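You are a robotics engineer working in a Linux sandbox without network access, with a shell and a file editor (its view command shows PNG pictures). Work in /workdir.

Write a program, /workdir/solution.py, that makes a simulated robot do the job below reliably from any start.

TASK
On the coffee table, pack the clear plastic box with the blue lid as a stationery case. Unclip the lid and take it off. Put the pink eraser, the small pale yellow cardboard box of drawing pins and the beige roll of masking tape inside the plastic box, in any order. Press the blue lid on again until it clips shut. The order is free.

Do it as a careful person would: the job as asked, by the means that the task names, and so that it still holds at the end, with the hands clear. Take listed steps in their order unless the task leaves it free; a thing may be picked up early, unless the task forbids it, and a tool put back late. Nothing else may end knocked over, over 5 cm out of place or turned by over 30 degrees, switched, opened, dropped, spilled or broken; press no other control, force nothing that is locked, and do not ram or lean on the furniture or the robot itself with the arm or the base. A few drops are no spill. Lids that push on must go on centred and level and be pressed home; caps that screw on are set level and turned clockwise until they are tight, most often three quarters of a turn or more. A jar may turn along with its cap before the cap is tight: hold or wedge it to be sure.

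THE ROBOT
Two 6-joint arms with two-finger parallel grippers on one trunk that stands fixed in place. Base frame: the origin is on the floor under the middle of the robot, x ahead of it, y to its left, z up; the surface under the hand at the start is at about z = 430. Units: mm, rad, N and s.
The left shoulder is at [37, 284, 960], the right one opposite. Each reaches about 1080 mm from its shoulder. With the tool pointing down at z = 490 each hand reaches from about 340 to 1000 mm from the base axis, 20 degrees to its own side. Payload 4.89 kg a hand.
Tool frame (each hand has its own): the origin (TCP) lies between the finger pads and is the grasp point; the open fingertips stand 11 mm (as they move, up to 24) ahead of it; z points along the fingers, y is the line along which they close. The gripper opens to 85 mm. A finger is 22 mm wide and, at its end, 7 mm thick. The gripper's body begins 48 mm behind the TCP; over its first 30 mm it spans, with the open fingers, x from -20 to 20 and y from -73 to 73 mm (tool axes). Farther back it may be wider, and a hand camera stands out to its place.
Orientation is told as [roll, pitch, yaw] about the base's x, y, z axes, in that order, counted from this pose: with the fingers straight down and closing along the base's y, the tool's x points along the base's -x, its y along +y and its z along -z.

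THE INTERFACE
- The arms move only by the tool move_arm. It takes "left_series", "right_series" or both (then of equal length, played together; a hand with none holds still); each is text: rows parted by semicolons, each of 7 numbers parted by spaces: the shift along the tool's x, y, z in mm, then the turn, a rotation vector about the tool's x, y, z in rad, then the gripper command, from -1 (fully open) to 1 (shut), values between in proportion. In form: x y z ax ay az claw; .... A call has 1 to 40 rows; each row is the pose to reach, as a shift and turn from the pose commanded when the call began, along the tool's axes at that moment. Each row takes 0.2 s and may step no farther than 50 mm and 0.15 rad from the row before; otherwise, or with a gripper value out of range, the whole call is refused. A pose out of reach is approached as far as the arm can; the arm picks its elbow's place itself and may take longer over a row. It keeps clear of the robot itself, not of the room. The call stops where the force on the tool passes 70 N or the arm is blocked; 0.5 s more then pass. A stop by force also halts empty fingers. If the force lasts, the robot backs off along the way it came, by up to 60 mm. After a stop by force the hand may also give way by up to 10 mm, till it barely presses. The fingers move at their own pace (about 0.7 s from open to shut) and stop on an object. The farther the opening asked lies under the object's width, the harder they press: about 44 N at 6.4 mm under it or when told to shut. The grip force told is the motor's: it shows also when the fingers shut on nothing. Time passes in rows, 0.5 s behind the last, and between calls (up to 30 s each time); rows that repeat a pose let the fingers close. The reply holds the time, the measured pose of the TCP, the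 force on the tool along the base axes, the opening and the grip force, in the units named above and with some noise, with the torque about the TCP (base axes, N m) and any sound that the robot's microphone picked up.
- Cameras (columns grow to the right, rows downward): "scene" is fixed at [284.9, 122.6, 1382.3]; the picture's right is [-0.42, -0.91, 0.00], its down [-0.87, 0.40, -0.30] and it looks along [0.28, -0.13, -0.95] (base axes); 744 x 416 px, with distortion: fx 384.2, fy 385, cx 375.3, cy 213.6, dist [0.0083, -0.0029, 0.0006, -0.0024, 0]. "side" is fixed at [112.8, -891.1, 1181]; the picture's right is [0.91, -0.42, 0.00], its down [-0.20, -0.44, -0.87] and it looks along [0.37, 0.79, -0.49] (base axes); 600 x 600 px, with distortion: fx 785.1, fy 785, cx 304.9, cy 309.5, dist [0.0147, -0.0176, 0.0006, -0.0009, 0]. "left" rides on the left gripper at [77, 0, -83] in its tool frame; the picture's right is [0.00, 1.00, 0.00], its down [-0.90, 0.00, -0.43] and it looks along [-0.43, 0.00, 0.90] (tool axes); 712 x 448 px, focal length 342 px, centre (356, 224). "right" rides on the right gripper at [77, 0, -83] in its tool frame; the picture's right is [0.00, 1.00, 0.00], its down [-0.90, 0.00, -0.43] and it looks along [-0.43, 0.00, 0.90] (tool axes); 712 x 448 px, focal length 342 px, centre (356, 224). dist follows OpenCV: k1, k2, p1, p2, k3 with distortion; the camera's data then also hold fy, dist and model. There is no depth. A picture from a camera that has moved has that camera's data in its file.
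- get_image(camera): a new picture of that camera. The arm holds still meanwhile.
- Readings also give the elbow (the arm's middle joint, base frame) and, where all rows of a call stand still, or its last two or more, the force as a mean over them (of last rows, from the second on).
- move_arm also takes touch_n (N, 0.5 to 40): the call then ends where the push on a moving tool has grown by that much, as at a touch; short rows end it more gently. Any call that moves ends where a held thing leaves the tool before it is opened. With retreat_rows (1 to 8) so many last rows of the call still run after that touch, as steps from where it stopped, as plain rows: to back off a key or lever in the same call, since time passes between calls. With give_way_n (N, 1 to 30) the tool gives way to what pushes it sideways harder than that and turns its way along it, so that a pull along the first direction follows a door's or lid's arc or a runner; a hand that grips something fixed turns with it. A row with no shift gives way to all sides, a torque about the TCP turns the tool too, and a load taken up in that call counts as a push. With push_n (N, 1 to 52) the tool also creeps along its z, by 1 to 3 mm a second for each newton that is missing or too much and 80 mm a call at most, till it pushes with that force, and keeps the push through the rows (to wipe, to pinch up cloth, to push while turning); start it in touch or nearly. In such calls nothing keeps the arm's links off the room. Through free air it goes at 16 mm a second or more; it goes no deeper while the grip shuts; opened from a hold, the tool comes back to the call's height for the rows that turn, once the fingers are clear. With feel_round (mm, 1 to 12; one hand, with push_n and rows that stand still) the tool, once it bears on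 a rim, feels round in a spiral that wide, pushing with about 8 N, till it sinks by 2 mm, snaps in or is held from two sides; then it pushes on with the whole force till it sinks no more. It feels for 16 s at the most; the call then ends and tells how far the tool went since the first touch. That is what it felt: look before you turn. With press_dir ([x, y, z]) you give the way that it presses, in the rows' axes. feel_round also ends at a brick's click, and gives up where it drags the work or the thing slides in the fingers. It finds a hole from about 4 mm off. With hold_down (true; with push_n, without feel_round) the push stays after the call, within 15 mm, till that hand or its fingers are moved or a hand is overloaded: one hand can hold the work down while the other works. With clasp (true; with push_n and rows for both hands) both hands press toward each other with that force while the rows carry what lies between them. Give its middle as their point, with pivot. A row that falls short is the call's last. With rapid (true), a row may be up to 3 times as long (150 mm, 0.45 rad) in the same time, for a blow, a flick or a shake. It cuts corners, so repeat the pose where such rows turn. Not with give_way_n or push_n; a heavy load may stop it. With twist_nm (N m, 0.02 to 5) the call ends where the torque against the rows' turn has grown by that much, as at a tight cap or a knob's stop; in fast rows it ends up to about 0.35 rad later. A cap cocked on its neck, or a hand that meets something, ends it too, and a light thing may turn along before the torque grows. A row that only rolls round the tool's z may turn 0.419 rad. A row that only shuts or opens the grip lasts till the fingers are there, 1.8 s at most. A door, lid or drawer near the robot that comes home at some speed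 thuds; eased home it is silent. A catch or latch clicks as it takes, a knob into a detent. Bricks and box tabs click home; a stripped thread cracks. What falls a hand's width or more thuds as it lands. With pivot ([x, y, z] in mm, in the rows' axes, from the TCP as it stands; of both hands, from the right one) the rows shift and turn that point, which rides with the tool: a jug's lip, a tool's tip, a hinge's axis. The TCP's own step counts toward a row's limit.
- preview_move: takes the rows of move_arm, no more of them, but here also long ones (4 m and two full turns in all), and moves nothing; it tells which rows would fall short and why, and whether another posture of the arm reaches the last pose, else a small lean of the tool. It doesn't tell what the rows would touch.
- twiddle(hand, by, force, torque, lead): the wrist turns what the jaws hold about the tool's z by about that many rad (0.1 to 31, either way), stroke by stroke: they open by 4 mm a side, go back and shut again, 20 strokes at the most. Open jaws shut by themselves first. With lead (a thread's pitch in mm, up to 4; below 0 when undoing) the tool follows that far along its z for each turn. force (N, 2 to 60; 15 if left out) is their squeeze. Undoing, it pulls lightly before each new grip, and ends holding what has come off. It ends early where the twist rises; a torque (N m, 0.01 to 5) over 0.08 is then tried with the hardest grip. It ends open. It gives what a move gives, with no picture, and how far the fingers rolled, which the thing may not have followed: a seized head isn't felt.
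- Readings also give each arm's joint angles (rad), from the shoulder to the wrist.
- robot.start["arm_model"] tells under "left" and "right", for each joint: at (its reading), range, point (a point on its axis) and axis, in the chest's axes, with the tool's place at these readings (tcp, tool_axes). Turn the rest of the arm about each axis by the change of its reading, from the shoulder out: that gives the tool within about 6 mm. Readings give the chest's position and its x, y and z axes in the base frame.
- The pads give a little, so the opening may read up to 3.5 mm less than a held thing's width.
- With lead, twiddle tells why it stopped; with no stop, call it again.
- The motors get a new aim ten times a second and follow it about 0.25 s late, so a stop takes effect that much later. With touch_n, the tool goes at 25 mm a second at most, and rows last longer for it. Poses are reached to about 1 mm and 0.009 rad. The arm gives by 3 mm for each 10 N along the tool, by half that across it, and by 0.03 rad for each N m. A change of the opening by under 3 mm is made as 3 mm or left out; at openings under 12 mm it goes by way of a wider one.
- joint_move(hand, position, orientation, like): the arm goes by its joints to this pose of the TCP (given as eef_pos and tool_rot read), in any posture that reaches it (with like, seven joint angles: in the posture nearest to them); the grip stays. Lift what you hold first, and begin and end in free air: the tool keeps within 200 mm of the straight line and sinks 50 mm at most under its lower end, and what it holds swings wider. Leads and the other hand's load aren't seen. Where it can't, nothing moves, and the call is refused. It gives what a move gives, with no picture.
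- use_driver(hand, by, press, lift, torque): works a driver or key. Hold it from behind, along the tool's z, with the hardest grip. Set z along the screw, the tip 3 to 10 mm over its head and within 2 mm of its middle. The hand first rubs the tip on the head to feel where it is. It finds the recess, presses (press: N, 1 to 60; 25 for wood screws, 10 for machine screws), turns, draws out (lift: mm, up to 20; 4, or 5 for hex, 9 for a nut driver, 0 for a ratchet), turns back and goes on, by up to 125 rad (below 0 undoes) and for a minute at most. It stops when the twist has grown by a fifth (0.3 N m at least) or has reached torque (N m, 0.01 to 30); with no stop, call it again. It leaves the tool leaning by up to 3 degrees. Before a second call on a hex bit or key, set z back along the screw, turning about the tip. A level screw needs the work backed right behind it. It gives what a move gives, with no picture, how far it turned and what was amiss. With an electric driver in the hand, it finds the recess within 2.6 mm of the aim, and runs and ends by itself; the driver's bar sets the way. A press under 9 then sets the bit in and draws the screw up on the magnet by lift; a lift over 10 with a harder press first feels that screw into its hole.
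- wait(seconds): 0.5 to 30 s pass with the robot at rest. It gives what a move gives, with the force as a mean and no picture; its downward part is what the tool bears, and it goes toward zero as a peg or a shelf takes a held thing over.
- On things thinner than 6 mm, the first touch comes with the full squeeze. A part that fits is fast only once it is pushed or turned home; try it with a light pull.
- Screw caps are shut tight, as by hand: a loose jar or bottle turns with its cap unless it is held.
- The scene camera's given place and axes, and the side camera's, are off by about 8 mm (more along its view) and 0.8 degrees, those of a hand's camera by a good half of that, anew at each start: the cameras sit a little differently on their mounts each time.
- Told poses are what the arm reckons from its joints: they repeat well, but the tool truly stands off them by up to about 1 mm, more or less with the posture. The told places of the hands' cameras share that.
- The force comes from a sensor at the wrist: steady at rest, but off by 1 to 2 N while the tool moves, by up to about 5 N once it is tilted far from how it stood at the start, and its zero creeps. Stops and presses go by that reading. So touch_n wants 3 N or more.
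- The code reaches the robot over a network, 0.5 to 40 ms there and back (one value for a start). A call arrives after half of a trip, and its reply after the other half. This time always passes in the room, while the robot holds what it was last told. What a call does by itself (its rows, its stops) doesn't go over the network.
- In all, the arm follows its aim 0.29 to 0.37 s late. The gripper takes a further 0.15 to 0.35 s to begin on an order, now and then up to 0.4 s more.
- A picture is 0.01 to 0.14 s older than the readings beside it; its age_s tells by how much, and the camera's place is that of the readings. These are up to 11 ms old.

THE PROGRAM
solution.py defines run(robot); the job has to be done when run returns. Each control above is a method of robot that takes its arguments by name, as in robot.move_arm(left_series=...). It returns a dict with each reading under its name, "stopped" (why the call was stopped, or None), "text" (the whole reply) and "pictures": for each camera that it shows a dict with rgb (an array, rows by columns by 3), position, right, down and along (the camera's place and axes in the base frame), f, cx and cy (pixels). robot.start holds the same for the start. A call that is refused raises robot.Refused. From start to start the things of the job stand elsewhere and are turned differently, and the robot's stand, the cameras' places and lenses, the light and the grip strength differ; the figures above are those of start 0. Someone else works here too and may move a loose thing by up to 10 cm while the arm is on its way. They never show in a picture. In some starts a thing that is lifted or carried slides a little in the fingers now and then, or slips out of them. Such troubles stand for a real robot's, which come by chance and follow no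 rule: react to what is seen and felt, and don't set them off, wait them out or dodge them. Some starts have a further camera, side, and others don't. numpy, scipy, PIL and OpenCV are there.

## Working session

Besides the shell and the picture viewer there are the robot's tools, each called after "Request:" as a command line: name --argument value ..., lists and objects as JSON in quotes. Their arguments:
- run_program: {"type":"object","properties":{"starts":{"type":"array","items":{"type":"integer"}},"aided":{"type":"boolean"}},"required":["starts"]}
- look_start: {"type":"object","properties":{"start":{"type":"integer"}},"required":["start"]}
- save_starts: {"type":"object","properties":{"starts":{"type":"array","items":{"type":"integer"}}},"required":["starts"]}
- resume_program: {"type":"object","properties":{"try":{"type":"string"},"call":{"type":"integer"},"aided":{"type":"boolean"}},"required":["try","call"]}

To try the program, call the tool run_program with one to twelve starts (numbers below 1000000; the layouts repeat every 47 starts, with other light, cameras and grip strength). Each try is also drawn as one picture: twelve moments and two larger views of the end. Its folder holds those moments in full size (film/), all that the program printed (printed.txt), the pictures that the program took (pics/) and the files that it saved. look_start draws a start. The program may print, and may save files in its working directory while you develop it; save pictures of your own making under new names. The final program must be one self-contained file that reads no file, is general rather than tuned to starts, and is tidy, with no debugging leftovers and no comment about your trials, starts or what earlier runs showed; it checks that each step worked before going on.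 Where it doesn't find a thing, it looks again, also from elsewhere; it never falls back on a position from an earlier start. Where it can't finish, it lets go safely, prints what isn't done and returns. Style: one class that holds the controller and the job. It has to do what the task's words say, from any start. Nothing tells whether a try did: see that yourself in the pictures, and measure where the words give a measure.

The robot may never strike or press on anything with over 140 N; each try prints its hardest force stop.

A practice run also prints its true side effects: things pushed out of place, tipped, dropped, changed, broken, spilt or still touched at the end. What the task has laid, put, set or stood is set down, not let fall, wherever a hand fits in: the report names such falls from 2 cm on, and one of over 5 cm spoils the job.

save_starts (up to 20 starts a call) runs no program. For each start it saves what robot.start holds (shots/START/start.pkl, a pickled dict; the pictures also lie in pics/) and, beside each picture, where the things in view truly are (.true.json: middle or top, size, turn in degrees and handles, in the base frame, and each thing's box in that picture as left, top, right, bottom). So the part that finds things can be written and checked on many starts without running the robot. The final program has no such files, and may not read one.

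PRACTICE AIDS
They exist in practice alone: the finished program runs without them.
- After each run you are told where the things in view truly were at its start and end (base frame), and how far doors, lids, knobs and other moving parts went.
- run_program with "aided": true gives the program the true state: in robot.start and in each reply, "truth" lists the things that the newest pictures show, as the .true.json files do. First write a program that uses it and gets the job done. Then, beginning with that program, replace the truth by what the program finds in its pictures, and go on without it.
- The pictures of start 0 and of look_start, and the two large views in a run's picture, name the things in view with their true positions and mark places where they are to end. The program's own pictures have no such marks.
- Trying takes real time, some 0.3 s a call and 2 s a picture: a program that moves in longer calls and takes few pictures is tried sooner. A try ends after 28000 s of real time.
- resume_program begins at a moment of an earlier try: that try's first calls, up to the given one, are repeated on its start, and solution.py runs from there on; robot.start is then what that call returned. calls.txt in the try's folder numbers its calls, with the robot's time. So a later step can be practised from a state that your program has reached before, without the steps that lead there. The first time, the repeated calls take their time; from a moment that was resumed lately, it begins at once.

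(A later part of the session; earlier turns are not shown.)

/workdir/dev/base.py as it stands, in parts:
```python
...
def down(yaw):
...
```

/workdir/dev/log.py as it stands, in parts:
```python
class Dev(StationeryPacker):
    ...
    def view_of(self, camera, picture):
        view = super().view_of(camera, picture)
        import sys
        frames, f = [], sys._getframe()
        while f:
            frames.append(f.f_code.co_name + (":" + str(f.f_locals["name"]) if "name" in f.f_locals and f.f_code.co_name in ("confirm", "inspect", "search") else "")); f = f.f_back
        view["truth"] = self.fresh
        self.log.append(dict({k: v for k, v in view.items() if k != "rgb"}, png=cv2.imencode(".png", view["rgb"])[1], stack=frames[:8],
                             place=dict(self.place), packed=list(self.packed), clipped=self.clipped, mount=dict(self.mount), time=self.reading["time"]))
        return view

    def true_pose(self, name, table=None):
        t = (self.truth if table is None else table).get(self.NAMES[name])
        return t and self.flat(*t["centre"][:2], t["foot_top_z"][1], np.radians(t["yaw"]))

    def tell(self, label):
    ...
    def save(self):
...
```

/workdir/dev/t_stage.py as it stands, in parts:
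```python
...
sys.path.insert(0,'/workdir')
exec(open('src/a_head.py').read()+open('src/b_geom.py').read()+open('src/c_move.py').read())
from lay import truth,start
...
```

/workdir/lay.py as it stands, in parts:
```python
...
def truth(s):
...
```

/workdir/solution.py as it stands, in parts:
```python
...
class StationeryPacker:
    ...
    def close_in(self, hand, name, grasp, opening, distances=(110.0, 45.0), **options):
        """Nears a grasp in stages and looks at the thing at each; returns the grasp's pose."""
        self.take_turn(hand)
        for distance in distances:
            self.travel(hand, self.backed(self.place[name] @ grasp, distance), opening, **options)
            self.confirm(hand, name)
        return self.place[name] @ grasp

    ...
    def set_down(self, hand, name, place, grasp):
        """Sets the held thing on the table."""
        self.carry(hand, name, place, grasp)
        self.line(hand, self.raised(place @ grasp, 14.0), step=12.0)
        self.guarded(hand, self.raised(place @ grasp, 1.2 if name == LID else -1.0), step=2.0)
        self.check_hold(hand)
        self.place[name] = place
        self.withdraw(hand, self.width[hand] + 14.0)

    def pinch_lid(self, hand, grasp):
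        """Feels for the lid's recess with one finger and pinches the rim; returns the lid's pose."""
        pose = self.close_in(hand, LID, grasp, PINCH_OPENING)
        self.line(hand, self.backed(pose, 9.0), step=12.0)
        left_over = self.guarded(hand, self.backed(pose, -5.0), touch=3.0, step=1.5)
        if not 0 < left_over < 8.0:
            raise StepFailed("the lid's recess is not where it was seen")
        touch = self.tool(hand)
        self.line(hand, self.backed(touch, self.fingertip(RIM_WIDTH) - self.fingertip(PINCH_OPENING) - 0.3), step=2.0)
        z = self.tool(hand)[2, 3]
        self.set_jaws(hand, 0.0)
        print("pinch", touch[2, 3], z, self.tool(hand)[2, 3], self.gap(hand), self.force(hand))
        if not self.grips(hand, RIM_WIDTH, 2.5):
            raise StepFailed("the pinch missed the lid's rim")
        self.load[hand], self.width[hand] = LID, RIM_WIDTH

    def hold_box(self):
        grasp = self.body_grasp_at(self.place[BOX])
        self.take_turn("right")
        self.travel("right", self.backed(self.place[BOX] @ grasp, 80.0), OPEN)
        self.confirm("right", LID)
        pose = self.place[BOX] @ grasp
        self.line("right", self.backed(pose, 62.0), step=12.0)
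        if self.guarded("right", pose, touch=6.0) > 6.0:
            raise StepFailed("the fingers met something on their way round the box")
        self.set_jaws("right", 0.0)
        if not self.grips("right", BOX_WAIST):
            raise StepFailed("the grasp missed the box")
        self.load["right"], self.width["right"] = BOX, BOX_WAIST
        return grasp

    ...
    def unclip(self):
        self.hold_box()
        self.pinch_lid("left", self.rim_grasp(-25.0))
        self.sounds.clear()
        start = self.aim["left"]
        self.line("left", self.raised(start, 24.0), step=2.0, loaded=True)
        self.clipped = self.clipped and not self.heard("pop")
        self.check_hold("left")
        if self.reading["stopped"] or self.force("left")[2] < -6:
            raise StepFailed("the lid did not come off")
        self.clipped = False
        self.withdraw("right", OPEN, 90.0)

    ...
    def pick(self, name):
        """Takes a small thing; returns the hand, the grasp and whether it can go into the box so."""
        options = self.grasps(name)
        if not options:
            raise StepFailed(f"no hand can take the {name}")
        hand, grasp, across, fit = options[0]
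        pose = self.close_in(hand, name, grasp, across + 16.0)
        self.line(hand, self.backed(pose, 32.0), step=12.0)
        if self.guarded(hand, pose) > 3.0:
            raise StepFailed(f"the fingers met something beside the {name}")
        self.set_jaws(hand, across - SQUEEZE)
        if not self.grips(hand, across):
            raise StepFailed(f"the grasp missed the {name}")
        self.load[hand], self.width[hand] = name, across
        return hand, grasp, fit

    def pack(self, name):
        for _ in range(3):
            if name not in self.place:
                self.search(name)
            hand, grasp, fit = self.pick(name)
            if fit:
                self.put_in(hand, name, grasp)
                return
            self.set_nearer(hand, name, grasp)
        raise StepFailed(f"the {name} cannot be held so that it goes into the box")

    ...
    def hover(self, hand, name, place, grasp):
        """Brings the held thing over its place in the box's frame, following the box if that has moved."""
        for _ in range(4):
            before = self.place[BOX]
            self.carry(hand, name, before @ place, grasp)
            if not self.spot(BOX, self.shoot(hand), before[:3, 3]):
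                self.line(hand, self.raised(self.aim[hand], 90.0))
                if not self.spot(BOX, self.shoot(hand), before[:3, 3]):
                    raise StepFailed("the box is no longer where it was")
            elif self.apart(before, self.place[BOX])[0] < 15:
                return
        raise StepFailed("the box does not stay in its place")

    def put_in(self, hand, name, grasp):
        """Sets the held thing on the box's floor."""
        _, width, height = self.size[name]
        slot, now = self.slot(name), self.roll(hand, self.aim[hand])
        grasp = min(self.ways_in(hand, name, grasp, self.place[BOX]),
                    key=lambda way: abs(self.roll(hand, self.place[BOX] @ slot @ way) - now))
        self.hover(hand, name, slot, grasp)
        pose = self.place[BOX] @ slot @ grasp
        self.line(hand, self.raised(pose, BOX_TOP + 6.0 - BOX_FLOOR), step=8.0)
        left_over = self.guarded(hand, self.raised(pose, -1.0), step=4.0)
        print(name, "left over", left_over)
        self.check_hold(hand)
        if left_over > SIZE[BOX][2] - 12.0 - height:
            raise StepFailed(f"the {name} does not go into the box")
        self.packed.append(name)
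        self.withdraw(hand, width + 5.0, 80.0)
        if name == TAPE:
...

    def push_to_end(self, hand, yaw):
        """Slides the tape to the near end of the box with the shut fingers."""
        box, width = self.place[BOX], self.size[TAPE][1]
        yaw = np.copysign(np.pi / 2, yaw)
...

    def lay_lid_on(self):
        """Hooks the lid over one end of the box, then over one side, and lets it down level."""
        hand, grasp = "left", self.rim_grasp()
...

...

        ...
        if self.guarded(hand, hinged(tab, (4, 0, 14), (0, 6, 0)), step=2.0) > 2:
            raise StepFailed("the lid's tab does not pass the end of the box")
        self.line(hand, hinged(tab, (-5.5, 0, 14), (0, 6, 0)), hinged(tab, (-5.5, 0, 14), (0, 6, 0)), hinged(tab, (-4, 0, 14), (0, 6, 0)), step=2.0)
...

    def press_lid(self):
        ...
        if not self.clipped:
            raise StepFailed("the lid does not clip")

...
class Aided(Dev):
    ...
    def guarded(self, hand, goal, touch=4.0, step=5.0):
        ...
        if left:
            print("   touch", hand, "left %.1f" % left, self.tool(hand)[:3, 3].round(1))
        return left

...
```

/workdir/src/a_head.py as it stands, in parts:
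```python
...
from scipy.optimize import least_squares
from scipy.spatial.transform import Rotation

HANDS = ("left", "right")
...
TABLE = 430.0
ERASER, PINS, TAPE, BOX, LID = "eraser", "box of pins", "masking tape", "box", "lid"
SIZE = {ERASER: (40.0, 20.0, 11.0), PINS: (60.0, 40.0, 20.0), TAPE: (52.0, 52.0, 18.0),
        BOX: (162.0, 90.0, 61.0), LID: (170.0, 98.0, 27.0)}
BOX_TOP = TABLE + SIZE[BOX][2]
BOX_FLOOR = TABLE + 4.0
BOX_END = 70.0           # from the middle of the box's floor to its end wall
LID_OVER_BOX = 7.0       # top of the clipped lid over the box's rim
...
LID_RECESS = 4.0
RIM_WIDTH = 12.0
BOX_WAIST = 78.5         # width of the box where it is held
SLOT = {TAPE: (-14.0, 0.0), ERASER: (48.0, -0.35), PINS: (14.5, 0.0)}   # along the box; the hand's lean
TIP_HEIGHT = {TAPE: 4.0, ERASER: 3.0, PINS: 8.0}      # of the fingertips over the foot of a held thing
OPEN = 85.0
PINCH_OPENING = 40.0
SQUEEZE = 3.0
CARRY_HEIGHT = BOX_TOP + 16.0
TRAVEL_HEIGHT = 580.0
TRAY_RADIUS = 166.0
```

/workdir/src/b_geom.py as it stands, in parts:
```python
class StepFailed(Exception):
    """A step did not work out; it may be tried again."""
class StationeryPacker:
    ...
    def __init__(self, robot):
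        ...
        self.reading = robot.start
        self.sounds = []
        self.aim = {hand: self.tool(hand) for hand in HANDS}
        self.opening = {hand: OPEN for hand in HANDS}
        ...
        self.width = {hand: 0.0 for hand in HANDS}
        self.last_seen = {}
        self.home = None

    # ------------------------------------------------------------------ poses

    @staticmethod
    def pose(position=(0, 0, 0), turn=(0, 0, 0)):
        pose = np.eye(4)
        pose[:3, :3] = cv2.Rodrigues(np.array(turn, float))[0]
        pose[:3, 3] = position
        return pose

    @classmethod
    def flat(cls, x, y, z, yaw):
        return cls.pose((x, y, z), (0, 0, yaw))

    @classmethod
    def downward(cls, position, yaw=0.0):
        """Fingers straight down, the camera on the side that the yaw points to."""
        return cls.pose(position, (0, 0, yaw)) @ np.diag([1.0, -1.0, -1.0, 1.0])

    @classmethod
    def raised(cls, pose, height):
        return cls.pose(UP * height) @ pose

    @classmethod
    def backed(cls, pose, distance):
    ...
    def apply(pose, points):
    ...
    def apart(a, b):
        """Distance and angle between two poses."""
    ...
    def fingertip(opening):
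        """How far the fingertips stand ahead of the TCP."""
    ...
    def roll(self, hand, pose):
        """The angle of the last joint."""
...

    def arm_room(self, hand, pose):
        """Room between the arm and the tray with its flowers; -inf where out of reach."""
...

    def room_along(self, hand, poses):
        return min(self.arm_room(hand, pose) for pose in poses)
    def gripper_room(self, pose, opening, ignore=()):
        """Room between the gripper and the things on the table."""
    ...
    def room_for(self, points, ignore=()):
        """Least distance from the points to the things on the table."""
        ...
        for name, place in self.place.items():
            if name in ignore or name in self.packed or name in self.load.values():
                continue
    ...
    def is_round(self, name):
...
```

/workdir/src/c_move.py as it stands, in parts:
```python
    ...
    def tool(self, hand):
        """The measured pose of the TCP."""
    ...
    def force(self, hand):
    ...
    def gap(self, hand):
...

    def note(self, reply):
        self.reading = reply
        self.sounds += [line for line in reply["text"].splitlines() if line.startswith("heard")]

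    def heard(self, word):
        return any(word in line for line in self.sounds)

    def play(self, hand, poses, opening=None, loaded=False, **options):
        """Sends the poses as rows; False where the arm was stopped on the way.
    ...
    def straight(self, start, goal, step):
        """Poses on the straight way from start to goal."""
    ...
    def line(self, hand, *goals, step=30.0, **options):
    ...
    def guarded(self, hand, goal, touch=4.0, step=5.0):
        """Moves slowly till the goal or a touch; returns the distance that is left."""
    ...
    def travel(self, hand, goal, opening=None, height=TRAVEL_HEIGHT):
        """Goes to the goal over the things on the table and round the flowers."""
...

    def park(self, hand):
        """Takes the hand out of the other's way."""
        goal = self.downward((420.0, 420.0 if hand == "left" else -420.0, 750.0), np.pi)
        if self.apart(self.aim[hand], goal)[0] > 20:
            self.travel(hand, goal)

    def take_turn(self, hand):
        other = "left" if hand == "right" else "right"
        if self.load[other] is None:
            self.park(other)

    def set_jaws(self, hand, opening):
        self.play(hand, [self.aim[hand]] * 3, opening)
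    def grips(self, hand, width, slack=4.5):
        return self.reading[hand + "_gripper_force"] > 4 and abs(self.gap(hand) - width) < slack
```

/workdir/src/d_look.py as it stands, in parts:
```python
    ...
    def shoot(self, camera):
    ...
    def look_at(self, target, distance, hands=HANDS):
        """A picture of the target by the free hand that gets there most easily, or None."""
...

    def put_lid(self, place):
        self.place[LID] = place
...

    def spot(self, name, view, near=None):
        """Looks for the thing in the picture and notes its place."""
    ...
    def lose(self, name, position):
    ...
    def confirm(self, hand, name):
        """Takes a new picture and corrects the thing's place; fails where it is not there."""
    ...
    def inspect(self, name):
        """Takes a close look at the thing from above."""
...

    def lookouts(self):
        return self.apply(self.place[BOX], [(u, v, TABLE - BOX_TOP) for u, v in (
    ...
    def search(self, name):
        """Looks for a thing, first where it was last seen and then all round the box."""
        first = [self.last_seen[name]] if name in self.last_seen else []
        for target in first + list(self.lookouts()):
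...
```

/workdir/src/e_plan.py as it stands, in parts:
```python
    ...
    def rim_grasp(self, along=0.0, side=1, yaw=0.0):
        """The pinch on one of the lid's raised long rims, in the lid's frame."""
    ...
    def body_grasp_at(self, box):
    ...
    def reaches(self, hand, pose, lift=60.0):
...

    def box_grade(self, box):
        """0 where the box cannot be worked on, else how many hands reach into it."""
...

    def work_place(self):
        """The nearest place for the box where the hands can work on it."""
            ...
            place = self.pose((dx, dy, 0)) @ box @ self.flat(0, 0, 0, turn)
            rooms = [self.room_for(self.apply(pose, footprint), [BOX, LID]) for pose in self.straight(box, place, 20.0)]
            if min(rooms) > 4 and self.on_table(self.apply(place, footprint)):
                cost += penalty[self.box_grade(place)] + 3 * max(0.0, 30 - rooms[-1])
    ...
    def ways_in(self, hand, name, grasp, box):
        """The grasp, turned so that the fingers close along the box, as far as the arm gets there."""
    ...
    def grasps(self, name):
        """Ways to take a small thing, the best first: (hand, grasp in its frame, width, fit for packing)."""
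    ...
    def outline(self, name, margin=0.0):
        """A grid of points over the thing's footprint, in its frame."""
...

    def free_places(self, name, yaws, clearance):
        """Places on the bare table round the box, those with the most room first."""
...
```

View /workdir/v/m.png

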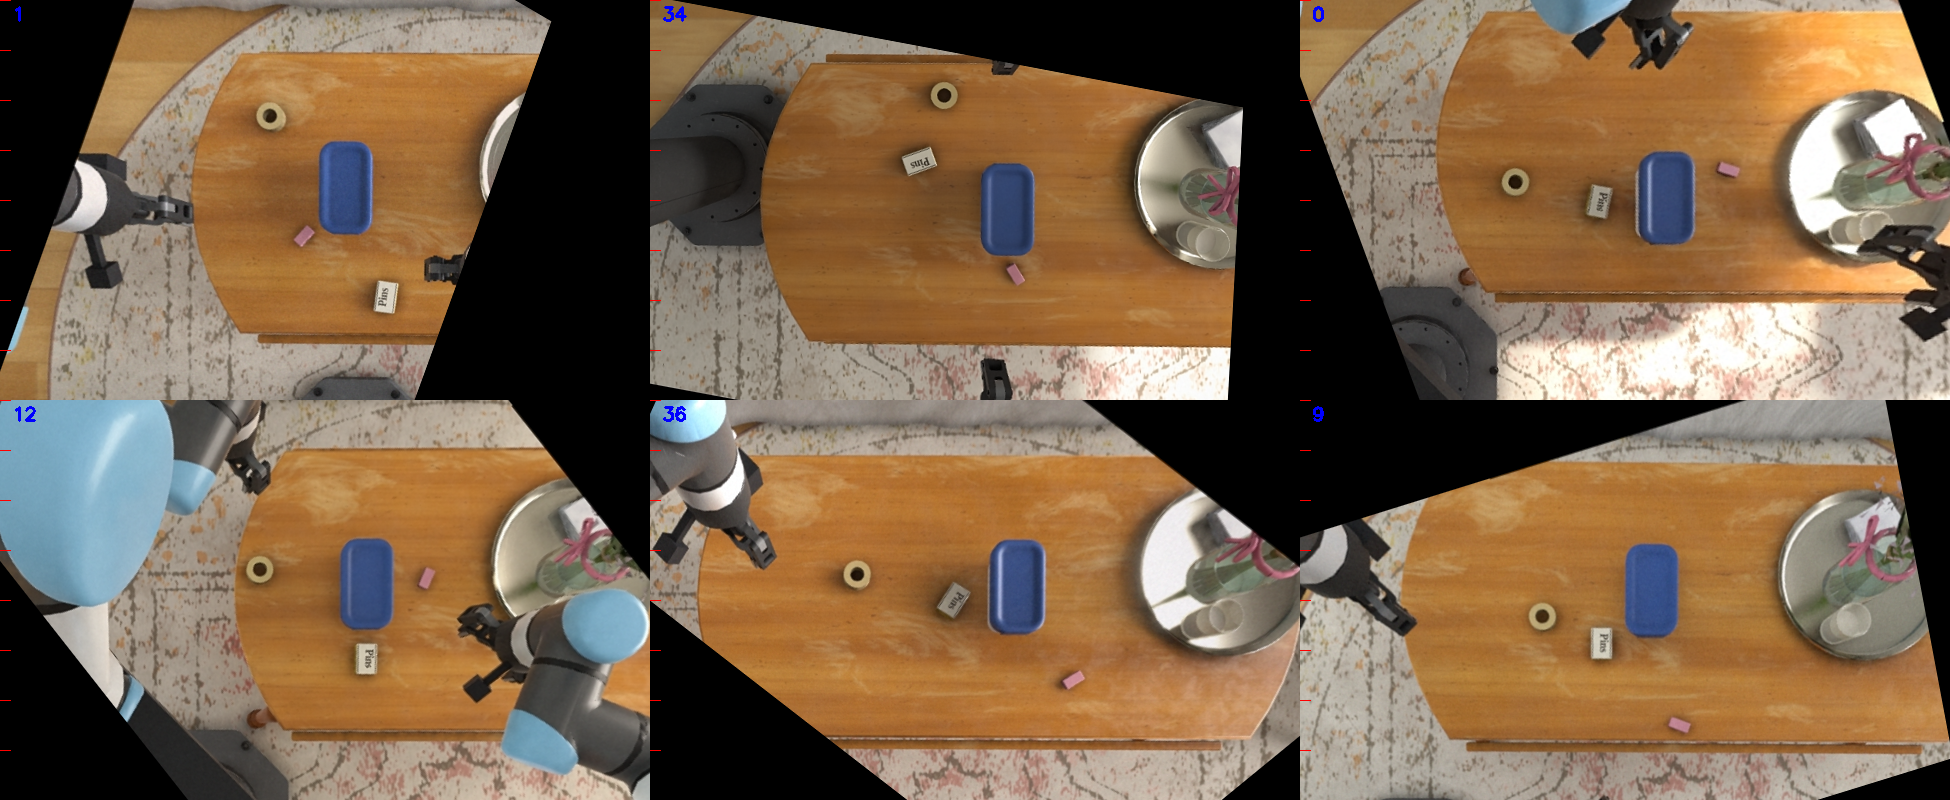

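```bash
cd /workdir && python - <<'E'
import re
p='src/b_geom.py'; s=open(p).read()
s=s.replace('''        self.last_seen = {}
        self.home = None
''','''        self.last_seen = {}
        self.grasp = {}
        self.shifted = np.eye(4)
        self.rest = {hand: self.downward((420.0, side * 420.0, 750.0), np.pi) for hand, side in zip(HANDS, (1, -1))}
        self.resting_arm = {hand: self.beads(self.links(hand, self.rest[hand])) for hand in HANDS}
''')
old=s[s.index('    def arm_room(self, hand, pose):'):s.index('    def room_along')]
new='''    @staticmethod
    def beads(links):
        """Points along the links, and their radii."""
        share = np.linspace(0, 1, 6)[:, None]
        return np.vstack([a + share * (b - a) for a, b, _ in links]), np.repeat([link[2] for link in links], 6)

    def arm_room(self, hand, pose):
        """Room from the arm to the resting other arm and to the tray with its flowers; -inf out of reach."""
        links = self.links(hand, pose)
        if links is None:
            return -np.inf
        points, radii = self.beads(links)
        other_points, other_radii = self.resting_arm[OTHER[hand]]
        room = (cdist(points, other_points) - other_radii).min(axis=1) - 25.0
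        if self.tray is not None:
            spread = np.interp(points[:, 2] - TABLE, [90, 130, 190, 370], [150, 95, 95, 158])
            beside = np.linalg.norm(points[:, :2] - self.tray, axis=1) - spread
            room = np.minimum(room, np.maximum(beside, points[:, 2] - TABLE - 495))
        return float(np.min(room - radii))

'''
s=s.replace(old,new)
open(p,'w').write(s)

p='src/a_head.py'; s=open(p).read()
s=s.replace('from scipy.spatial.transform','from scipy.spatial.distance import cdist\nfrom scipy.spatial.transform')
s=s.replace('UP = np','OTHER = {"left": "right", "right": "left"}\nUP = np')
s=s.replace('TRAY_RADIUS = 166.0\n','TRAY_RADIUS = 166.0\nMOST_PRESS = 52.0\nTRIES = 6\n')
open(p,'w').write(s)

p='src/c_move.py'; s=open(p).read()
s=s[:s.index('    def park(self')]+'''    def park(self, hand):
        """Takes the hand out of the other's way."""
        if self.apart(self.aim[hand], self.rest[hand])[0] > 20:
            self.travel(hand, self.rest[hand])

    def take_turn(self, hand):
        if self.load[OTHER[hand]] is None:
            self.park(OTHER[hand])

    def set_jaws(self, hand, opening):
        self.play(hand, [self.aim[hand]] * 3, opening)
'''
open(p,'w').write(s)
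E
cat > src/f_job.py <<'E'

    # ------------------------------------------------------------------ handling

    def close_in(self, hand, name, grasp, opening, distances=(110.0, 45.0)):
        """Nears a grasp in stages and looks at the thing at each; returns the grasp's pose."""
        self.take_turn(hand)
        for distance in distances:
            self.travel(hand, self.backed(self.place[name] @ grasp, distance), opening)
            self.confirm(hand, name)
        return self.place[name] @ grasp

    def grip(self, hand, name, grasp, width, opening):
        """Closes the fingers to the opening and checks that they hold something of that width."""
        before = self.opening[hand]
        self.set_jaws(hand, opening)
        self.load[hand], self.grasp[hand], self.width[hand] = name, grasp, width
        if not self.holds(hand):
            self.withdraw(hand, before)
            raise StepFailed(f"the fingers missed the {name}")

    def holds(self, hand):
        return self.reading[hand + "_gripper_force"] > 4 and abs(self.gap(hand) - self.width[hand]) < 4.5

    def check_hold(self, hand):
        if not self.holds(hand):
            raise StepFailed(f"the {self.load[hand]} slipped out of the fingers")

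    def withdraw(self, hand, opening, distance=70.0):
        self.set_jaws(hand, opening)
        self.load[hand] = None
        self.line(hand, self.backed(self.tool(hand), distance), step=15.0)

    def carry(self, hand, place, clearance=CARRY_HEIGHT):
        """Brings the held thing, with its foot at the given height, to above the place."""
        goal = self.raised(place, clearance + self.size[self.load[hand]][2] - place[2, 3]) @ self.grasp[hand]
        self.travel(hand, goal, height=goal[2, 3])
        self.check_hold(hand)

    def set_down(self, hand, place):
        """Sets the held thing on the table."""
        name = self.load[hand]
        self.carry(hand, place)
        if name == LID:
            self.check_lid_in_hand(hand)
        pose = place @ self.grasp[hand]
        self.line(hand, self.raised(pose, 16.0), step=12.0)
        self.guarded(hand, self.raised(pose, 1.0 if name == LID else -1.0), step=2.0)
        self.check_hold(hand)
        self.place[name] = place
        self.withdraw(hand, self.width[hand] + 14.0)

    def pinch_lid(self, hand, grasp):
        """Feels for the lid's recess with one finger and pinches the rim."""
        pose = self.close_in(hand, LID, grasp, PINCH_OPENING)
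        self.line(hand, self.backed(pose, 9.0), step=12.0)
        if not 0 < self.guarded(hand, self.backed(pose, -5.0), touch=3.0, step=1.5) < 8.0:
            raise StepFailed("the lid's recess is not where it was seen")
        growth = self.fingertip(RIM_WIDTH) - self.fingertip(PINCH_OPENING)
        self.line(hand, self.backed(self.tool(hand), growth - 0.3), step=2.0)
        self.grip(hand, LID, grasp, RIM_WIDTH, 0.0)

    def hold_box(self):
        """Takes the box round its body with the right hand."""
        grasp = self.body_grasp_at(self.place[BOX])
        if grasp is None:
            raise StepFailed("the right hand does not reach round the box")
        self.take_turn("right")
        self.travel("right", self.backed(self.place[BOX] @ grasp, 80.0), OPEN)
        self.confirm("right", LID if self.clipped else BOX)
        pose = self.place[BOX] @ grasp
        self.line("right", self.backed(pose, 62.0), step=12.0)
        if self.guarded("right", pose, touch=6.0) > 6.0:
            raise StepFailed("the fingers met something on their way round the box")
        self.grip("right", BOX, grasp, BOX_WAIST, 0.0)

    def shift_box(self, place):
        """Slides the box to the place."""
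        grasp = self.body_grasp_at(self.place[BOX])
        if not self.clipped or grasp is not None and self.reaches("right", place @ grasp):
            hand = "right"
            self.hold_box()
        else:
            hand = "left"
            self.pinch_lid(hand, self.rim_grasp())
        shift, start = place @ np.linalg.inv(self.place[BOX]), self.aim[hand]
        self.line(hand, self.raised(start, 1.5), self.raised(shift @ start, 1.5), shift @ start, step=8.0)
        moved = self.tool(hand) @ np.linalg.inv(start)
        moved = self.flat(*(self.apply(moved, start[:3, 3]) - start[:3, 3])[:2], 0, 0) @ self.about(start, self.yaw(moved))
        self.shifted = moved @ self.shifted
        self.put(BOX, moved @ self.place[BOX])
        self.check_hold(hand)
        self.withdraw(hand, self.width[hand] + 20.0, 80.0)

    def let_go(self):
        """Frees both hands after a step has failed: what they still carry is set down."""
        for hand in HANDS:
            name = self.load[hand]
            if name == BOX or (name == LID and self.clipped):
                self.withdraw(hand, self.width[hand] + 28.0, 90.0)
            elif name is not None and not self.holds(hand):
                self.lose(name, self.apply(self.tool(hand), np.linalg.inv(self.grasp[hand])[:3, 3]))
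                self.withdraw(hand, self.width[hand] + 5.0)
            elif name is None and self.tool(hand)[2, 3] < TRAVEL_HEIGHT - 20:
                self.line(hand, self.backed(self.tool(hand), 80.0), step=15.0)
        for hand in HANDS:
            if self.load[hand] is not None:
                self.take_turn(hand)
                self.set_down(hand, self.place_for_load(hand))

    def persist(self, step, *arguments):
        """Runs a step, and runs it again as long as it fails."""
        for _ in range(TRIES):
            try:
                self.let_go()
                return step(*arguments)
            except (StepFailed, self.robot.Refused) as failure:
                print(f"Trying again: {failure}.")
                reason = failure
        raise StepFailed(reason)

    # ------------------------------------------------------------------ the job

    def unclip(self):
        """Holds the box down and pulls the lid off; the lid stays in the left hand."""
        self.hold_box()
        self.pinch_lid("left", self.rim_grasp(-25.0))
        self.sounds.clear()
        self.line("left", self.raised(self.aim["left"], 24.0), step=2.0, loaded=True)
        lifted = self.holds("left") and not self.reading["stopped"] and self.force("left")[2] > -6
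        self.clipped = not (self.heard("pop") or lifted and self.holds("right"))
        if self.clipped or not lifted:
            raise StepFailed("the lid did not come off")
        self.withdraw("right", OPEN, 90.0)

    def take_lid_off(self):
        self.inspect(LID)
        if self.clipped:
            place = self.work_place()
            if place is not self.place[BOX]:
                self.shift_box(place)
                self.inspect(LID)
            self.unclip()
        elif self.room_for(self.apply(self.place[LID], self.outline(LID)), [LID]) > 5:
            return
        else:
            self.pinch_lid(*self.lid_grasp())
        hand = "left" if self.load["left"] else "right"
        self.set_down(hand, self.place_for_load(hand))
        self.take_lid_off()

    def pick(self, name):
        """Takes a small thing; returns the hand and whether the thing can go into the box so."""
        options = self.grasps(name)
        if not options:
            raise StepFailed(f"no hand can take the {name}")
        hand, grasp, across, fit = options[0]
        pose = self.close_in(hand, name, grasp, across + 16.0)
        self.line(hand, self.backed(pose, 32.0), step=12.0)
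        if self.guarded(hand, pose) > 3.0:
            raise StepFailed(f"the fingers met something beside the {name}")
        self.grip(hand, name, grasp, across, across - SQUEEZE)
        return hand, fit

    def pack(self, name):
        for _ in range(3):
            if name not in self.place:
                self.search(name)
            if self.in_box(self.place[name]):
                self.packed.append(name)
                return
            if not self.hands_reaching_in(self.place[BOX]):
                self.inspect(BOX)
                self.shift_box(self.work_place())
            hand, fit = self.pick(name)
            if fit:
                self.put_in(hand)
                return
            self.set_down(hand, self.place_for_load(hand))
        raise StepFailed(f"the {name} cannot be held so that it goes into the box")

    def hover(self, hand, place, clearance=CARRY_HEIGHT):
        """Brings the held thing over a place in the box's frame, following the box if that has moved."""
        for _ in range(4):
            before = self.place[BOX]
            self.carry(hand, before @ place, clearance)
            if not self.spot(BOX, self.shoot(hand), before[:3, 3]):
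                self.line(hand, self.raised(self.aim[hand], 90.0))
                if not self.spot(BOX, self.shoot(hand), before[:3, 3]):
                    self.search_box = True
                    raise StepFailed("the box is no longer where it was")
            elif self.apart(before, self.place[BOX])[0] < 15:
                return
        raise StepFailed("the box does not stay in its place")

    def put_in(self, hand):
        """Sets the held thing on the box's floor."""
        name = self.load[hand]
        _, width, height = self.size[name]
        slot, now = self.slot(name), self.roll(hand, self.aim[hand])
        ways = self.ways_in(hand, name, self.grasp[hand], self.place[BOX])
        self.grasp[hand] = min(ways, key=lambda way: abs(self.roll(hand, self.place[BOX] @ slot @ way) - now))
        self.hover(hand, slot)
        pose = self.place[BOX] @ slot @ self.grasp[hand]
        self.line(hand, self.raised(pose, BOX_TOP + 8.0 - BOX_FLOOR), step=8.0)
        left_over = self.guarded(hand, self.raised(pose, -1.0), step=4.0)
        self.check_hold(hand)
        if left_over > SIZE[BOX][2] - 12.0 - height:
            raise StepFailed(f"the {name} does not go into the box")
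        self.packed.append(name)
        self.withdraw(hand, width + 5.0, 80.0)
        if name == TAPE and left_over < 6.0:
            self.push_to_end(hand, self.yaw(np.linalg.inv(self.place[BOX]) @ pose))

    def push_to_end(self, hand, yaw):
        """Slides the tape to the near end of the box with the shut fingers."""
        box, width = self.place[BOX], self.size[TAPE][1]
        yaw = np.copysign(np.pi / 2, yaw)
        tips = BOX_FLOOR + 6.0 + self.fingertip(0) - BOX_TOP
        start = box @ self.downward((SLOT[TAPE][0] + width / 2 + 15.0, 0, tips), yaw)
        end = box @ self.downward((width + 9.0 - BOX_END, 0, tips), yaw)
        above = self.raised(start, 70.0)
        self.line(hand, above, above, above, above, self.raised(start, 30.0), step=12.0, opening=0.0)
        if self.guarded(hand, start) < 4.0:
            self.guarded(hand, end, step=4.0)
            self.line(hand, self.pose(4.0 * box[:3, 0]) @ self.aim[hand], step=4.0)
        self.line(hand, self.raised(self.aim[hand], 90.0), step=15.0)

    def lay_lid_on(self):
        """Hooks the lid over one end of the box, then over one side, and lets it down level."""
        hand, grasp = self.lid_grasp()
        self.pinch_lid(hand, grasp)
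        side = np.sign(grasp[1, 3])
        self.hover(hand, self.flat(0, -95.0 * side, LID_OVER_BOX, 0), BOX_TOP + 12.0)
        self.check_lid_in_hand(hand)
        seat = self.raised(self.place[BOX], LID_OVER_BOX)
        self.carry(hand, seat, BOX_TOP + 12.0)

        def hinged(point, shift, turn):
            hinge = self.pose(np.add(point, shift), np.radians(turn)) @ self.pose(np.negative(point))
            return seat @ hinge @ self.grasp[hand]

        tab, skirt = (83.0, 0.0, -27.0), (0.0, 47.0 * side, -17.0)
        self.line(hand, hinged(tab, (4, 0, 28), (0, 6, 0)), step=8.0)
        if self.guarded(hand, hinged(tab, (4, 0, 14), (0, 6, 0)), step=2.0) > 2:
            raise StepFailed("the lid's tab does not pass the end of the box")
        self.line(hand, *(hinged(tab, (along, 0, 14), (0, 6, 0)) for along in (-5.5, -5.5, -4)), step=2.0)
        self.line(hand, hinged(skirt, (-4, 4.5 * side, 14), (-12 * side, 0, 0)), step=5.0)
        self.guarded(hand, hinged(skirt, (-4, 4.5 * side, 4), (-12 * side, 0, 0)), step=2.0)
        self.line(hand, hinged(skirt, (-4, -4 * side, 4), (-12 * side, 0, 0)), step=2.0)
        self.line(hand, hinged(skirt, (-4, -4 * side, 3), (0, 0, 0)), step=5.0)
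        self.check_hold(hand)
        self.place[LID] = seat @ self.pose((-4, -4 * side, 0))
        self.withdraw(hand, PINCH_OPENING)

    def press_lid(self):
        """Presses the middle of the lid with the shut fingers, harder step by step, till it snaps."""
        tips = (0, 0, self.fingertip(0) - LID_RECESS)
        hand, grasp = next((hand, self.downward(tips, yaw)) for hand in HANDS for yaw in (0.0, np.pi)
                           if self.reaches(hand, self.place[LID] @ self.downward(tips, yaw), 90.0))
        pose = self.close_in(hand, LID, grasp, 0.0, distances=(90.0,))
        self.line(hand, self.backed(pose, 20.0), step=15.0)
        self.sounds.clear()
        self.guarded(hand, self.backed(pose, -5.0), touch=3.0, step=2.0)
        height = self.tool(hand)[2, 3] - tips[2] - BOX_TOP - LID_OVER_BOX
        if -3.0 < height < 4.5:
            for _ in range(12):
                if self.heard("snap") or self.force(hand)[2] > MOST_PRESS:
                    break
                self.line(hand, self.backed(self.aim[hand], -2.0), step=1.0, loaded=True)
        self.clipped = self.heard("snap")
        self.line(hand, self.backed(self.aim[hand], 110.0), step=10.0)
        if not self.clipped:
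            self.seated = False
            raise StepFailed("the lid does not clip")

    def shut_box(self):
        self.inspect(LID)
        if not self.lid_is_seated():
            self.lay_lid_on()
            self.inspect(LID)
            if not self.lid_is_seated():
                raise StepFailed("the lid does not sit level on the box")
        self.press_lid()

    def return_box(self):
        """Slides the box back if it was shifted far."""
        self.inspect(LID)
        home = np.linalg.inv(self.shifted) @ self.place[BOX]
        distance, angle = self.apart(home, self.place[BOX])
        if distance > 20.0 or angle > 0.25:
            self.shift_box(home)

    def run(self):
        steps = [("find the things", self.survey), ("take the lid off", self.take_lid_off),
                 *((f"pack the {name}", self.pack, name) for name in (TAPE, ERASER, PINS)),
                 ("clip the lid on", self.shut_box), ("put the box back", self.return_box)]
        try:
            while steps:
                self.persist(*steps[0][1:])
                steps.pop(0)
        except StepFailed as failure:
            print(f"Giving up: {failure}. Not done: {', '.join(step[0] for step in steps)}.")
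        self.persist(self.leave)

    def leave(self):
        for hand in HANDS:
            self.park(hand)
E
```

```text
(no output)
```

```bash
cd /workdir && python - <<'E'
def sub(p,a,b,cnt=1):
    s=open(p).read(); assert a in s,(p,a); open(p,'w').write(s.replace(a,b))
def between(p,a,b,new):
    s=open(p).read(); i=s.index(a); j=s.index(b,i) if b else len(s); open(p,'w').write(s[:i]+new+s[j:])
J='src/f_job.py'
between(J,'        shift, start = place @','        self.check_hold(hand)\n        self.withdraw(hand, self.width[hand] + 20','''        box, start = self.place[BOX], self.aim[hand]
        goal = place @ np.linalg.inv(box) @ start
        self.line(hand, self.raised(start, 1.5), self.raised(goal, 1.5), goal, step=8.0)
        reached = self.tool(hand) @ np.linalg.inv(start) @ box
        self.put(BOX, self.flat(*reached[:2, 3], BOX_TOP, self.yaw(reached)))
        self.shifted = self.place[BOX] @ np.linalg.inv(box) @ self.shifted
''')
between(J,'        pose = place @ self.grasp[hand]\n        self.line(hand, self.raised(pose, 16.0)','    def pinch_lid','''        pose = place @ self.grasp[hand]
        if (self.guarded(hand, self.raised(pose, 12.0), touch=5.0)
                or self.guarded(hand, self.raised(pose, 1.0 if name == LID else -1.0), step=2.0) > 7.0):
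            self.blocked.append(place[:2, 3])
            raise StepFailed(f"something lies where the {name} was to be set down")
        self.check_hold(hand)
        self.put(name, place)
        self.withdraw(hand, self.width[hand] + 14.0)

''')
sub(J,'''                self.lose(name, self.apply(self.tool(hand), np.linalg.inv(self.grasp[hand])[:3, 3]))
''','''                self.place[name] = self.tool(hand) @ np.linalg.inv(self.grasp[hand])
                self.lost.add(name)
''')
sub(J,'''        self.sounds.clear()
        self.line("left", self.raised(self.aim["left"], 24.0), step=2.0, loaded=True)
        lifted = self.holds("left") and not self.reading["stopped"] and self.force("left")[2] > -6
        self.clipped = not (self.heard("pop") or lifted and self.holds("right"))
        if self.clipped or not lifted:
''','''        self.line("left", self.raised(self.aim["left"], 24.0), step=2.0, loaded=True)
        self.check_hold("left")
        if self.clipped:
''')
sub(J,'''            if name not in self.place:
                self.search(name)
''','''            for thing in (BOX, name):
                if thing in self.lost:
                    self.search(thing)
''')
between(J,'            if not self.spot(BOX, self.shoot(hand), before[:3, 3]):\n                self.line','            elif self.apart(before','''            if not self.spot(BOX, self.shoot(hand), before[:3, 3]):
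                self.line(hand, self.raised(self.aim[hand] @ self.pose((50.0, 0, 0)), 130.0))
                if not self.spot(BOX, self.shoot(hand), before[:3, 3]):
                    self.lost.add(BOX)
                    raise StepFailed("the box is no longer where it was")
''')
between(J,'        self.sounds.clear()\n        self.guarded','    def return_box','''        self.guarded(hand, self.backed(pose, -5.0), touch=3.0, step=2.0)
        if abs(self.tool(hand)[2, 3] - tips[2] - BOX_TOP - LID_OVER_BOX - 1.0) < 4.0:
            for _ in range(12):
                if self.clipped or self.force(hand)[2] > MOST_PRESS:
                    break
                self.line(hand, self.backed(self.aim[hand], -2.0), step=1.0, loaded=True)
        self.line(hand, self.backed(self.aim[hand], 110.0), step=10.0)
        if not self.clipped:
            raise StepFailed("the lid does not clip")

    def shut_box(self):
        if BOX in self.lost:
            self.search(BOX)
        self.inspect(LID)
        if not self.clipped:
            self.lay_lid_on()
            self.inspect(LID)
            lid = self.place[LID]
            if lid[2, 2] < np.cos(0.06) or abs(lid[2, 3] - BOX_TOP - LID_OVER_BOX) > 6.0:
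                raise StepFailed("the lid does not sit level on the box")
            self.press_lid()

''')
M='src/c_move.py'
between(M,'    def note(self','    def play','''    def note(self, reply):
        """Keeps the readings; the lid's clips are heard when they let go and when they take."""
        self.reading = reply
        for line in reply["text"].splitlines():
            if line.startswith("heard") and ("pop" in line or "snap" in line):
                self.clipped = line.rfind("snap") > line.rfind("pop")

''')
G='src/b_geom.py'
sub(G,'        self.sounds = []\n','')
sub(G,'        self.last_seen = {}\n','        self.lost = set(SIZE)\n        self.blocked = []\n')
sub(G,'if name in ignore or name in self.packed or name in self.load.values():','if name in (*ignore, *self.packed, *self.lost, *self.load.values()):')
L='src/d_look.py'
between(L,'    def put_lid','    def spot','''    def put(self, name, place):
        """Notes where a thing is; the box and its clipped lid go together."""
        self.place[name] = place
        self.lost.discard(name)
        if self.clipped and name in (BOX, LID):
            self.place[BOX] = self.flat(*place[:2, 3], BOX_TOP, self.yaw(place))
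            self.place[LID] = self.raised(self.place[BOX], LID_OVER_BOX)
            self.lost -= {BOX, LID}

''')
between(L,'        if name == LID:\n            self.put_lid','    def lookouts','''        self.put(name, place)
        return True

    def confirm(self, hand, name):
        """Takes a new picture and corrects the thing's place; fails where it is not there."""
        before = self.place[name]
        if not self.spot(name, self.shoot(hand), before[:3, 3]):
            self.lost.add(name)
            raise StepFailed(f"the {name} is no longer where it was")
        distance, angle = self.apart(before, self.place[name])
        if distance > 15.0 or angle > 0.2:
            raise StepFailed(f"the {name} has moved")

    def inspect(self, name):
        """Takes a close look at the thing from above."""
        if name in self.lost:
            self.search(name)
        position = self.place[name][:3, 3]
        view = self.look_at(position, 230.0)
        if view is None or not self.spot(name, view, position):
            self.lost.add(name)
            raise StepFailed(f"the {name} is no longer where it was")

    def check_lid_in_hand(self, hand):
        self.shoot(hand)

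''')
sub(L,'first = [self.last_seen[name]] if name in self.last_seen else []','first = [np.append(self.place[name][:2, 3], TABLE)] if name in self.place else []')
P='src/e_plan.py'
between(P,'    def box_grade','    def work_place','''    def lid_grasp(self):
        """A hand and a pinch that reach the lid both where it lies and on the box."""
        seat = self.raised(self.place[BOX], LID_OVER_BOX)
        for hand, yaw, side, flip in itertools.product(HANDS, (0.0, np.pi), (1, -1), (0.0, np.pi)):
            grasp, lid = self.rim_grasp(0.0, side, yaw), self.place[LID] @ self.flat(0, 0, 0, flip)
            poses = (self.backed(lid @ grasp, 110.0), lid @ grasp, seat @ grasp,
                     self.raised(seat, 30.0) @ self.pose((0, -LOOK_PAST * side, 0)) @ grasp)
            if (all(self.reaches(hand, pose, 40.0) for pose in poses)
                    and self.gripper_room(lid @ grasp, PINCH_OPENING, [LID]) > 2):
                self.place[LID] = lid
                return hand, grasp
        raise StepFailed("no hand can take the lid")

    def hands_reaching_in(self, box):
        return sum(bool(self.ways_in(hand, PINS, self.downward((0, 0, 8)), box)) for hand in HANDS)

    def box_grade(self, box):
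        """0 where the box cannot be worked on, else how many hands reach into it."""
        lid = self.raised(box, LID_OVER_BOX)
        pinched = all(self.reaches("left", lid @ self.rim_grasp(along)) for along in (-25, 20))
        return self.hands_reaching_in(box) if pinched and self.body_grasp_at(box) is not None else 0

    def in_box(self, place):
        return np.all(np.abs(self.apply(np.linalg.inv(self.place[BOX]), place[:3, 3])[:2]) < (75.0, 40.0))

''')
sub(P,'''            rooms = [self.room_for(self.apply(pose, footprint), [BOX, LID]) for pose in self.straight(box, place, 20.0)]
''','''            rooms = [self.room_for(self.apply(pose, footprint), [BOX, LID] if self.clipped else [BOX])
                     for pose in self.straight(box, place, 20.0)]
''')
between(P,'    def free_places',None,'''    def free_places(self, name, yaws):
        """Places on the bare table round the box, those that are near and have much room first."""
        box, found = self.place[BOX], []
        footprint, wider = self.outline(name), self.outline(name, 15.0)
        for u, v, yaw in itertools.product(range(-200, 201, 20), range(-220, 321, 20), yaws):
            place = box @ self.flat(u, v, TABLE + self.size[name][2] - BOX_TOP, yaw)
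            if any(np.linalg.norm(place[:2, 3] - point) < 90.0 for point in self.blocked):
                continue
            room = self.room_for(self.apply(place, footprint), [name])
            if room > 10 and self.on_table(self.apply(place, wider)):
                found.append((max(0.0, 55.0 - room) + 0.08 * np.hypot(u, v - 40) + 6.0 * abs(yaw), place))
        return [place for _, place in sorted(found, key=lambda entry: entry[0])]

    def place_for_load(self, hand):
        """A free place where the hand can set down what it holds, and whence it can be taken to the box."""
        name, grasp, now = self.load[hand], self.grasp[hand], self.roll(hand, self.aim[hand])
        turns = np.radians(np.arange(0, 360, 30 if self.is_round(name) else 180))
        fallback = None
        for place in self.free_places(name, [0.0] if self.is_round(name) else [0.0, np.pi / 2])[:150]:
            turned = [place @ self.flat(0, 0, 0, turn) for turn in turns]
            turned = [pose for pose in turned if self.reaches(hand, pose @ grasp, 130.0)
                      and self.gripper_room(pose @ grasp, self.width[hand] + 28.0) > 5]
            if turned:
                self.place[name] = min(turned, key=lambda pose: abs(self.roll(hand, pose @ grasp) - now))
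                if name == LID or any(fit for *_, fit in self.grasps(name)[:1]):
                    return self.place[name]
                fallback = self.place[name] if fallback is None else fallback
        if fallback is None:
            raise StepFailed(f"there is no free place for the {name}")
        return fallback
''')
sub(J,'-95.0 * side','-LOOK_PAST * side')
sub('src/a_head.py','OPEN = 85.0\n','LOOK_PAST = 95.0         # the held lid is this far aside while the box is looked at\nOPEN = 85.0\n')
sub('dev/log.py','''        view["truth"] = self.fresh
''','''        view["truth"] = self.fresh
        if camera in HANDS and self.load[camera]: view["grasp"] = self.grasp[camera]
''')
E
cat > dev/aid.py <<'E'


class Aided(Dev):
    def locate(self, name, view, near=None):
        pose = self.true_pose(name, view["truth"])
        if pose is not None and name != BOX and view["truth"][self.NAMES[name]]["tilt"] > 3:
            print("   TILTED", view["truth"][self.NAMES[name]])
        return pose

    def find_tray(self, views):
        box = self.true_pose(BOX) @ self.flat(0, 0, 0, np.pi)
        self.table = box
        return self.apply(box, (48, -420, 0))[:2]

    def on_table(self, points):
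        local = self.apply(np.linalg.inv(self.table), points)
        return np.abs(local[:, 0] - 20).max() < 195 and local[:, 1].max() < 270

    def put_in(self, hand):
        name = self.load[hand]
        super().put_in(hand)
        self.travel(hand, self.raised(self.aim[hand], 50), OPEN)
        self.shoot(hand)
        self.tell("after " + name)

    def grip(self, hand, name, grasp, width, opening):
        super().grip(hand, name, grasp, width, opening)
        print("t%.0f" % self.reading["time"], "grip", hand, name, "gap", self.gap(hand), self.reading[hand + "_gripper_force"])

    def check_lid_in_hand(self, hand):
        super().check_lid_in_hand(hand)
        want = self.tool(hand) @ np.linalg.inv(self.grasp[hand])
        t = self.truth["lid"]
        print("   lid in hand: expected", want[:3, 3].round(1), "true", t["centre"], t["foot_top_z"], t["tilt"])

    def guarded(self, hand, goal, touch=4.0, step=5.0):
        left = super().guarded(hand, goal, touch, step)
        if left:
            import sys
            print("   touch in", sys._getframe(1).f_code.co_name, hand, "left %.1f" % left, self.tool(hand)[:3, 3].round(1))
        return left

    def press_lid(self):
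        self.tell("laid")
        super().press_lid()


def run(robot):
    job = Aided(robot)
    try:
        job.run()
        job.tell("end")
    finally:
        job.save()
E
./build.sh dev/log.py dev/aid.py && python -m pyflakes solution.py 2>/dev/null | head
```

```text
(no output)
```

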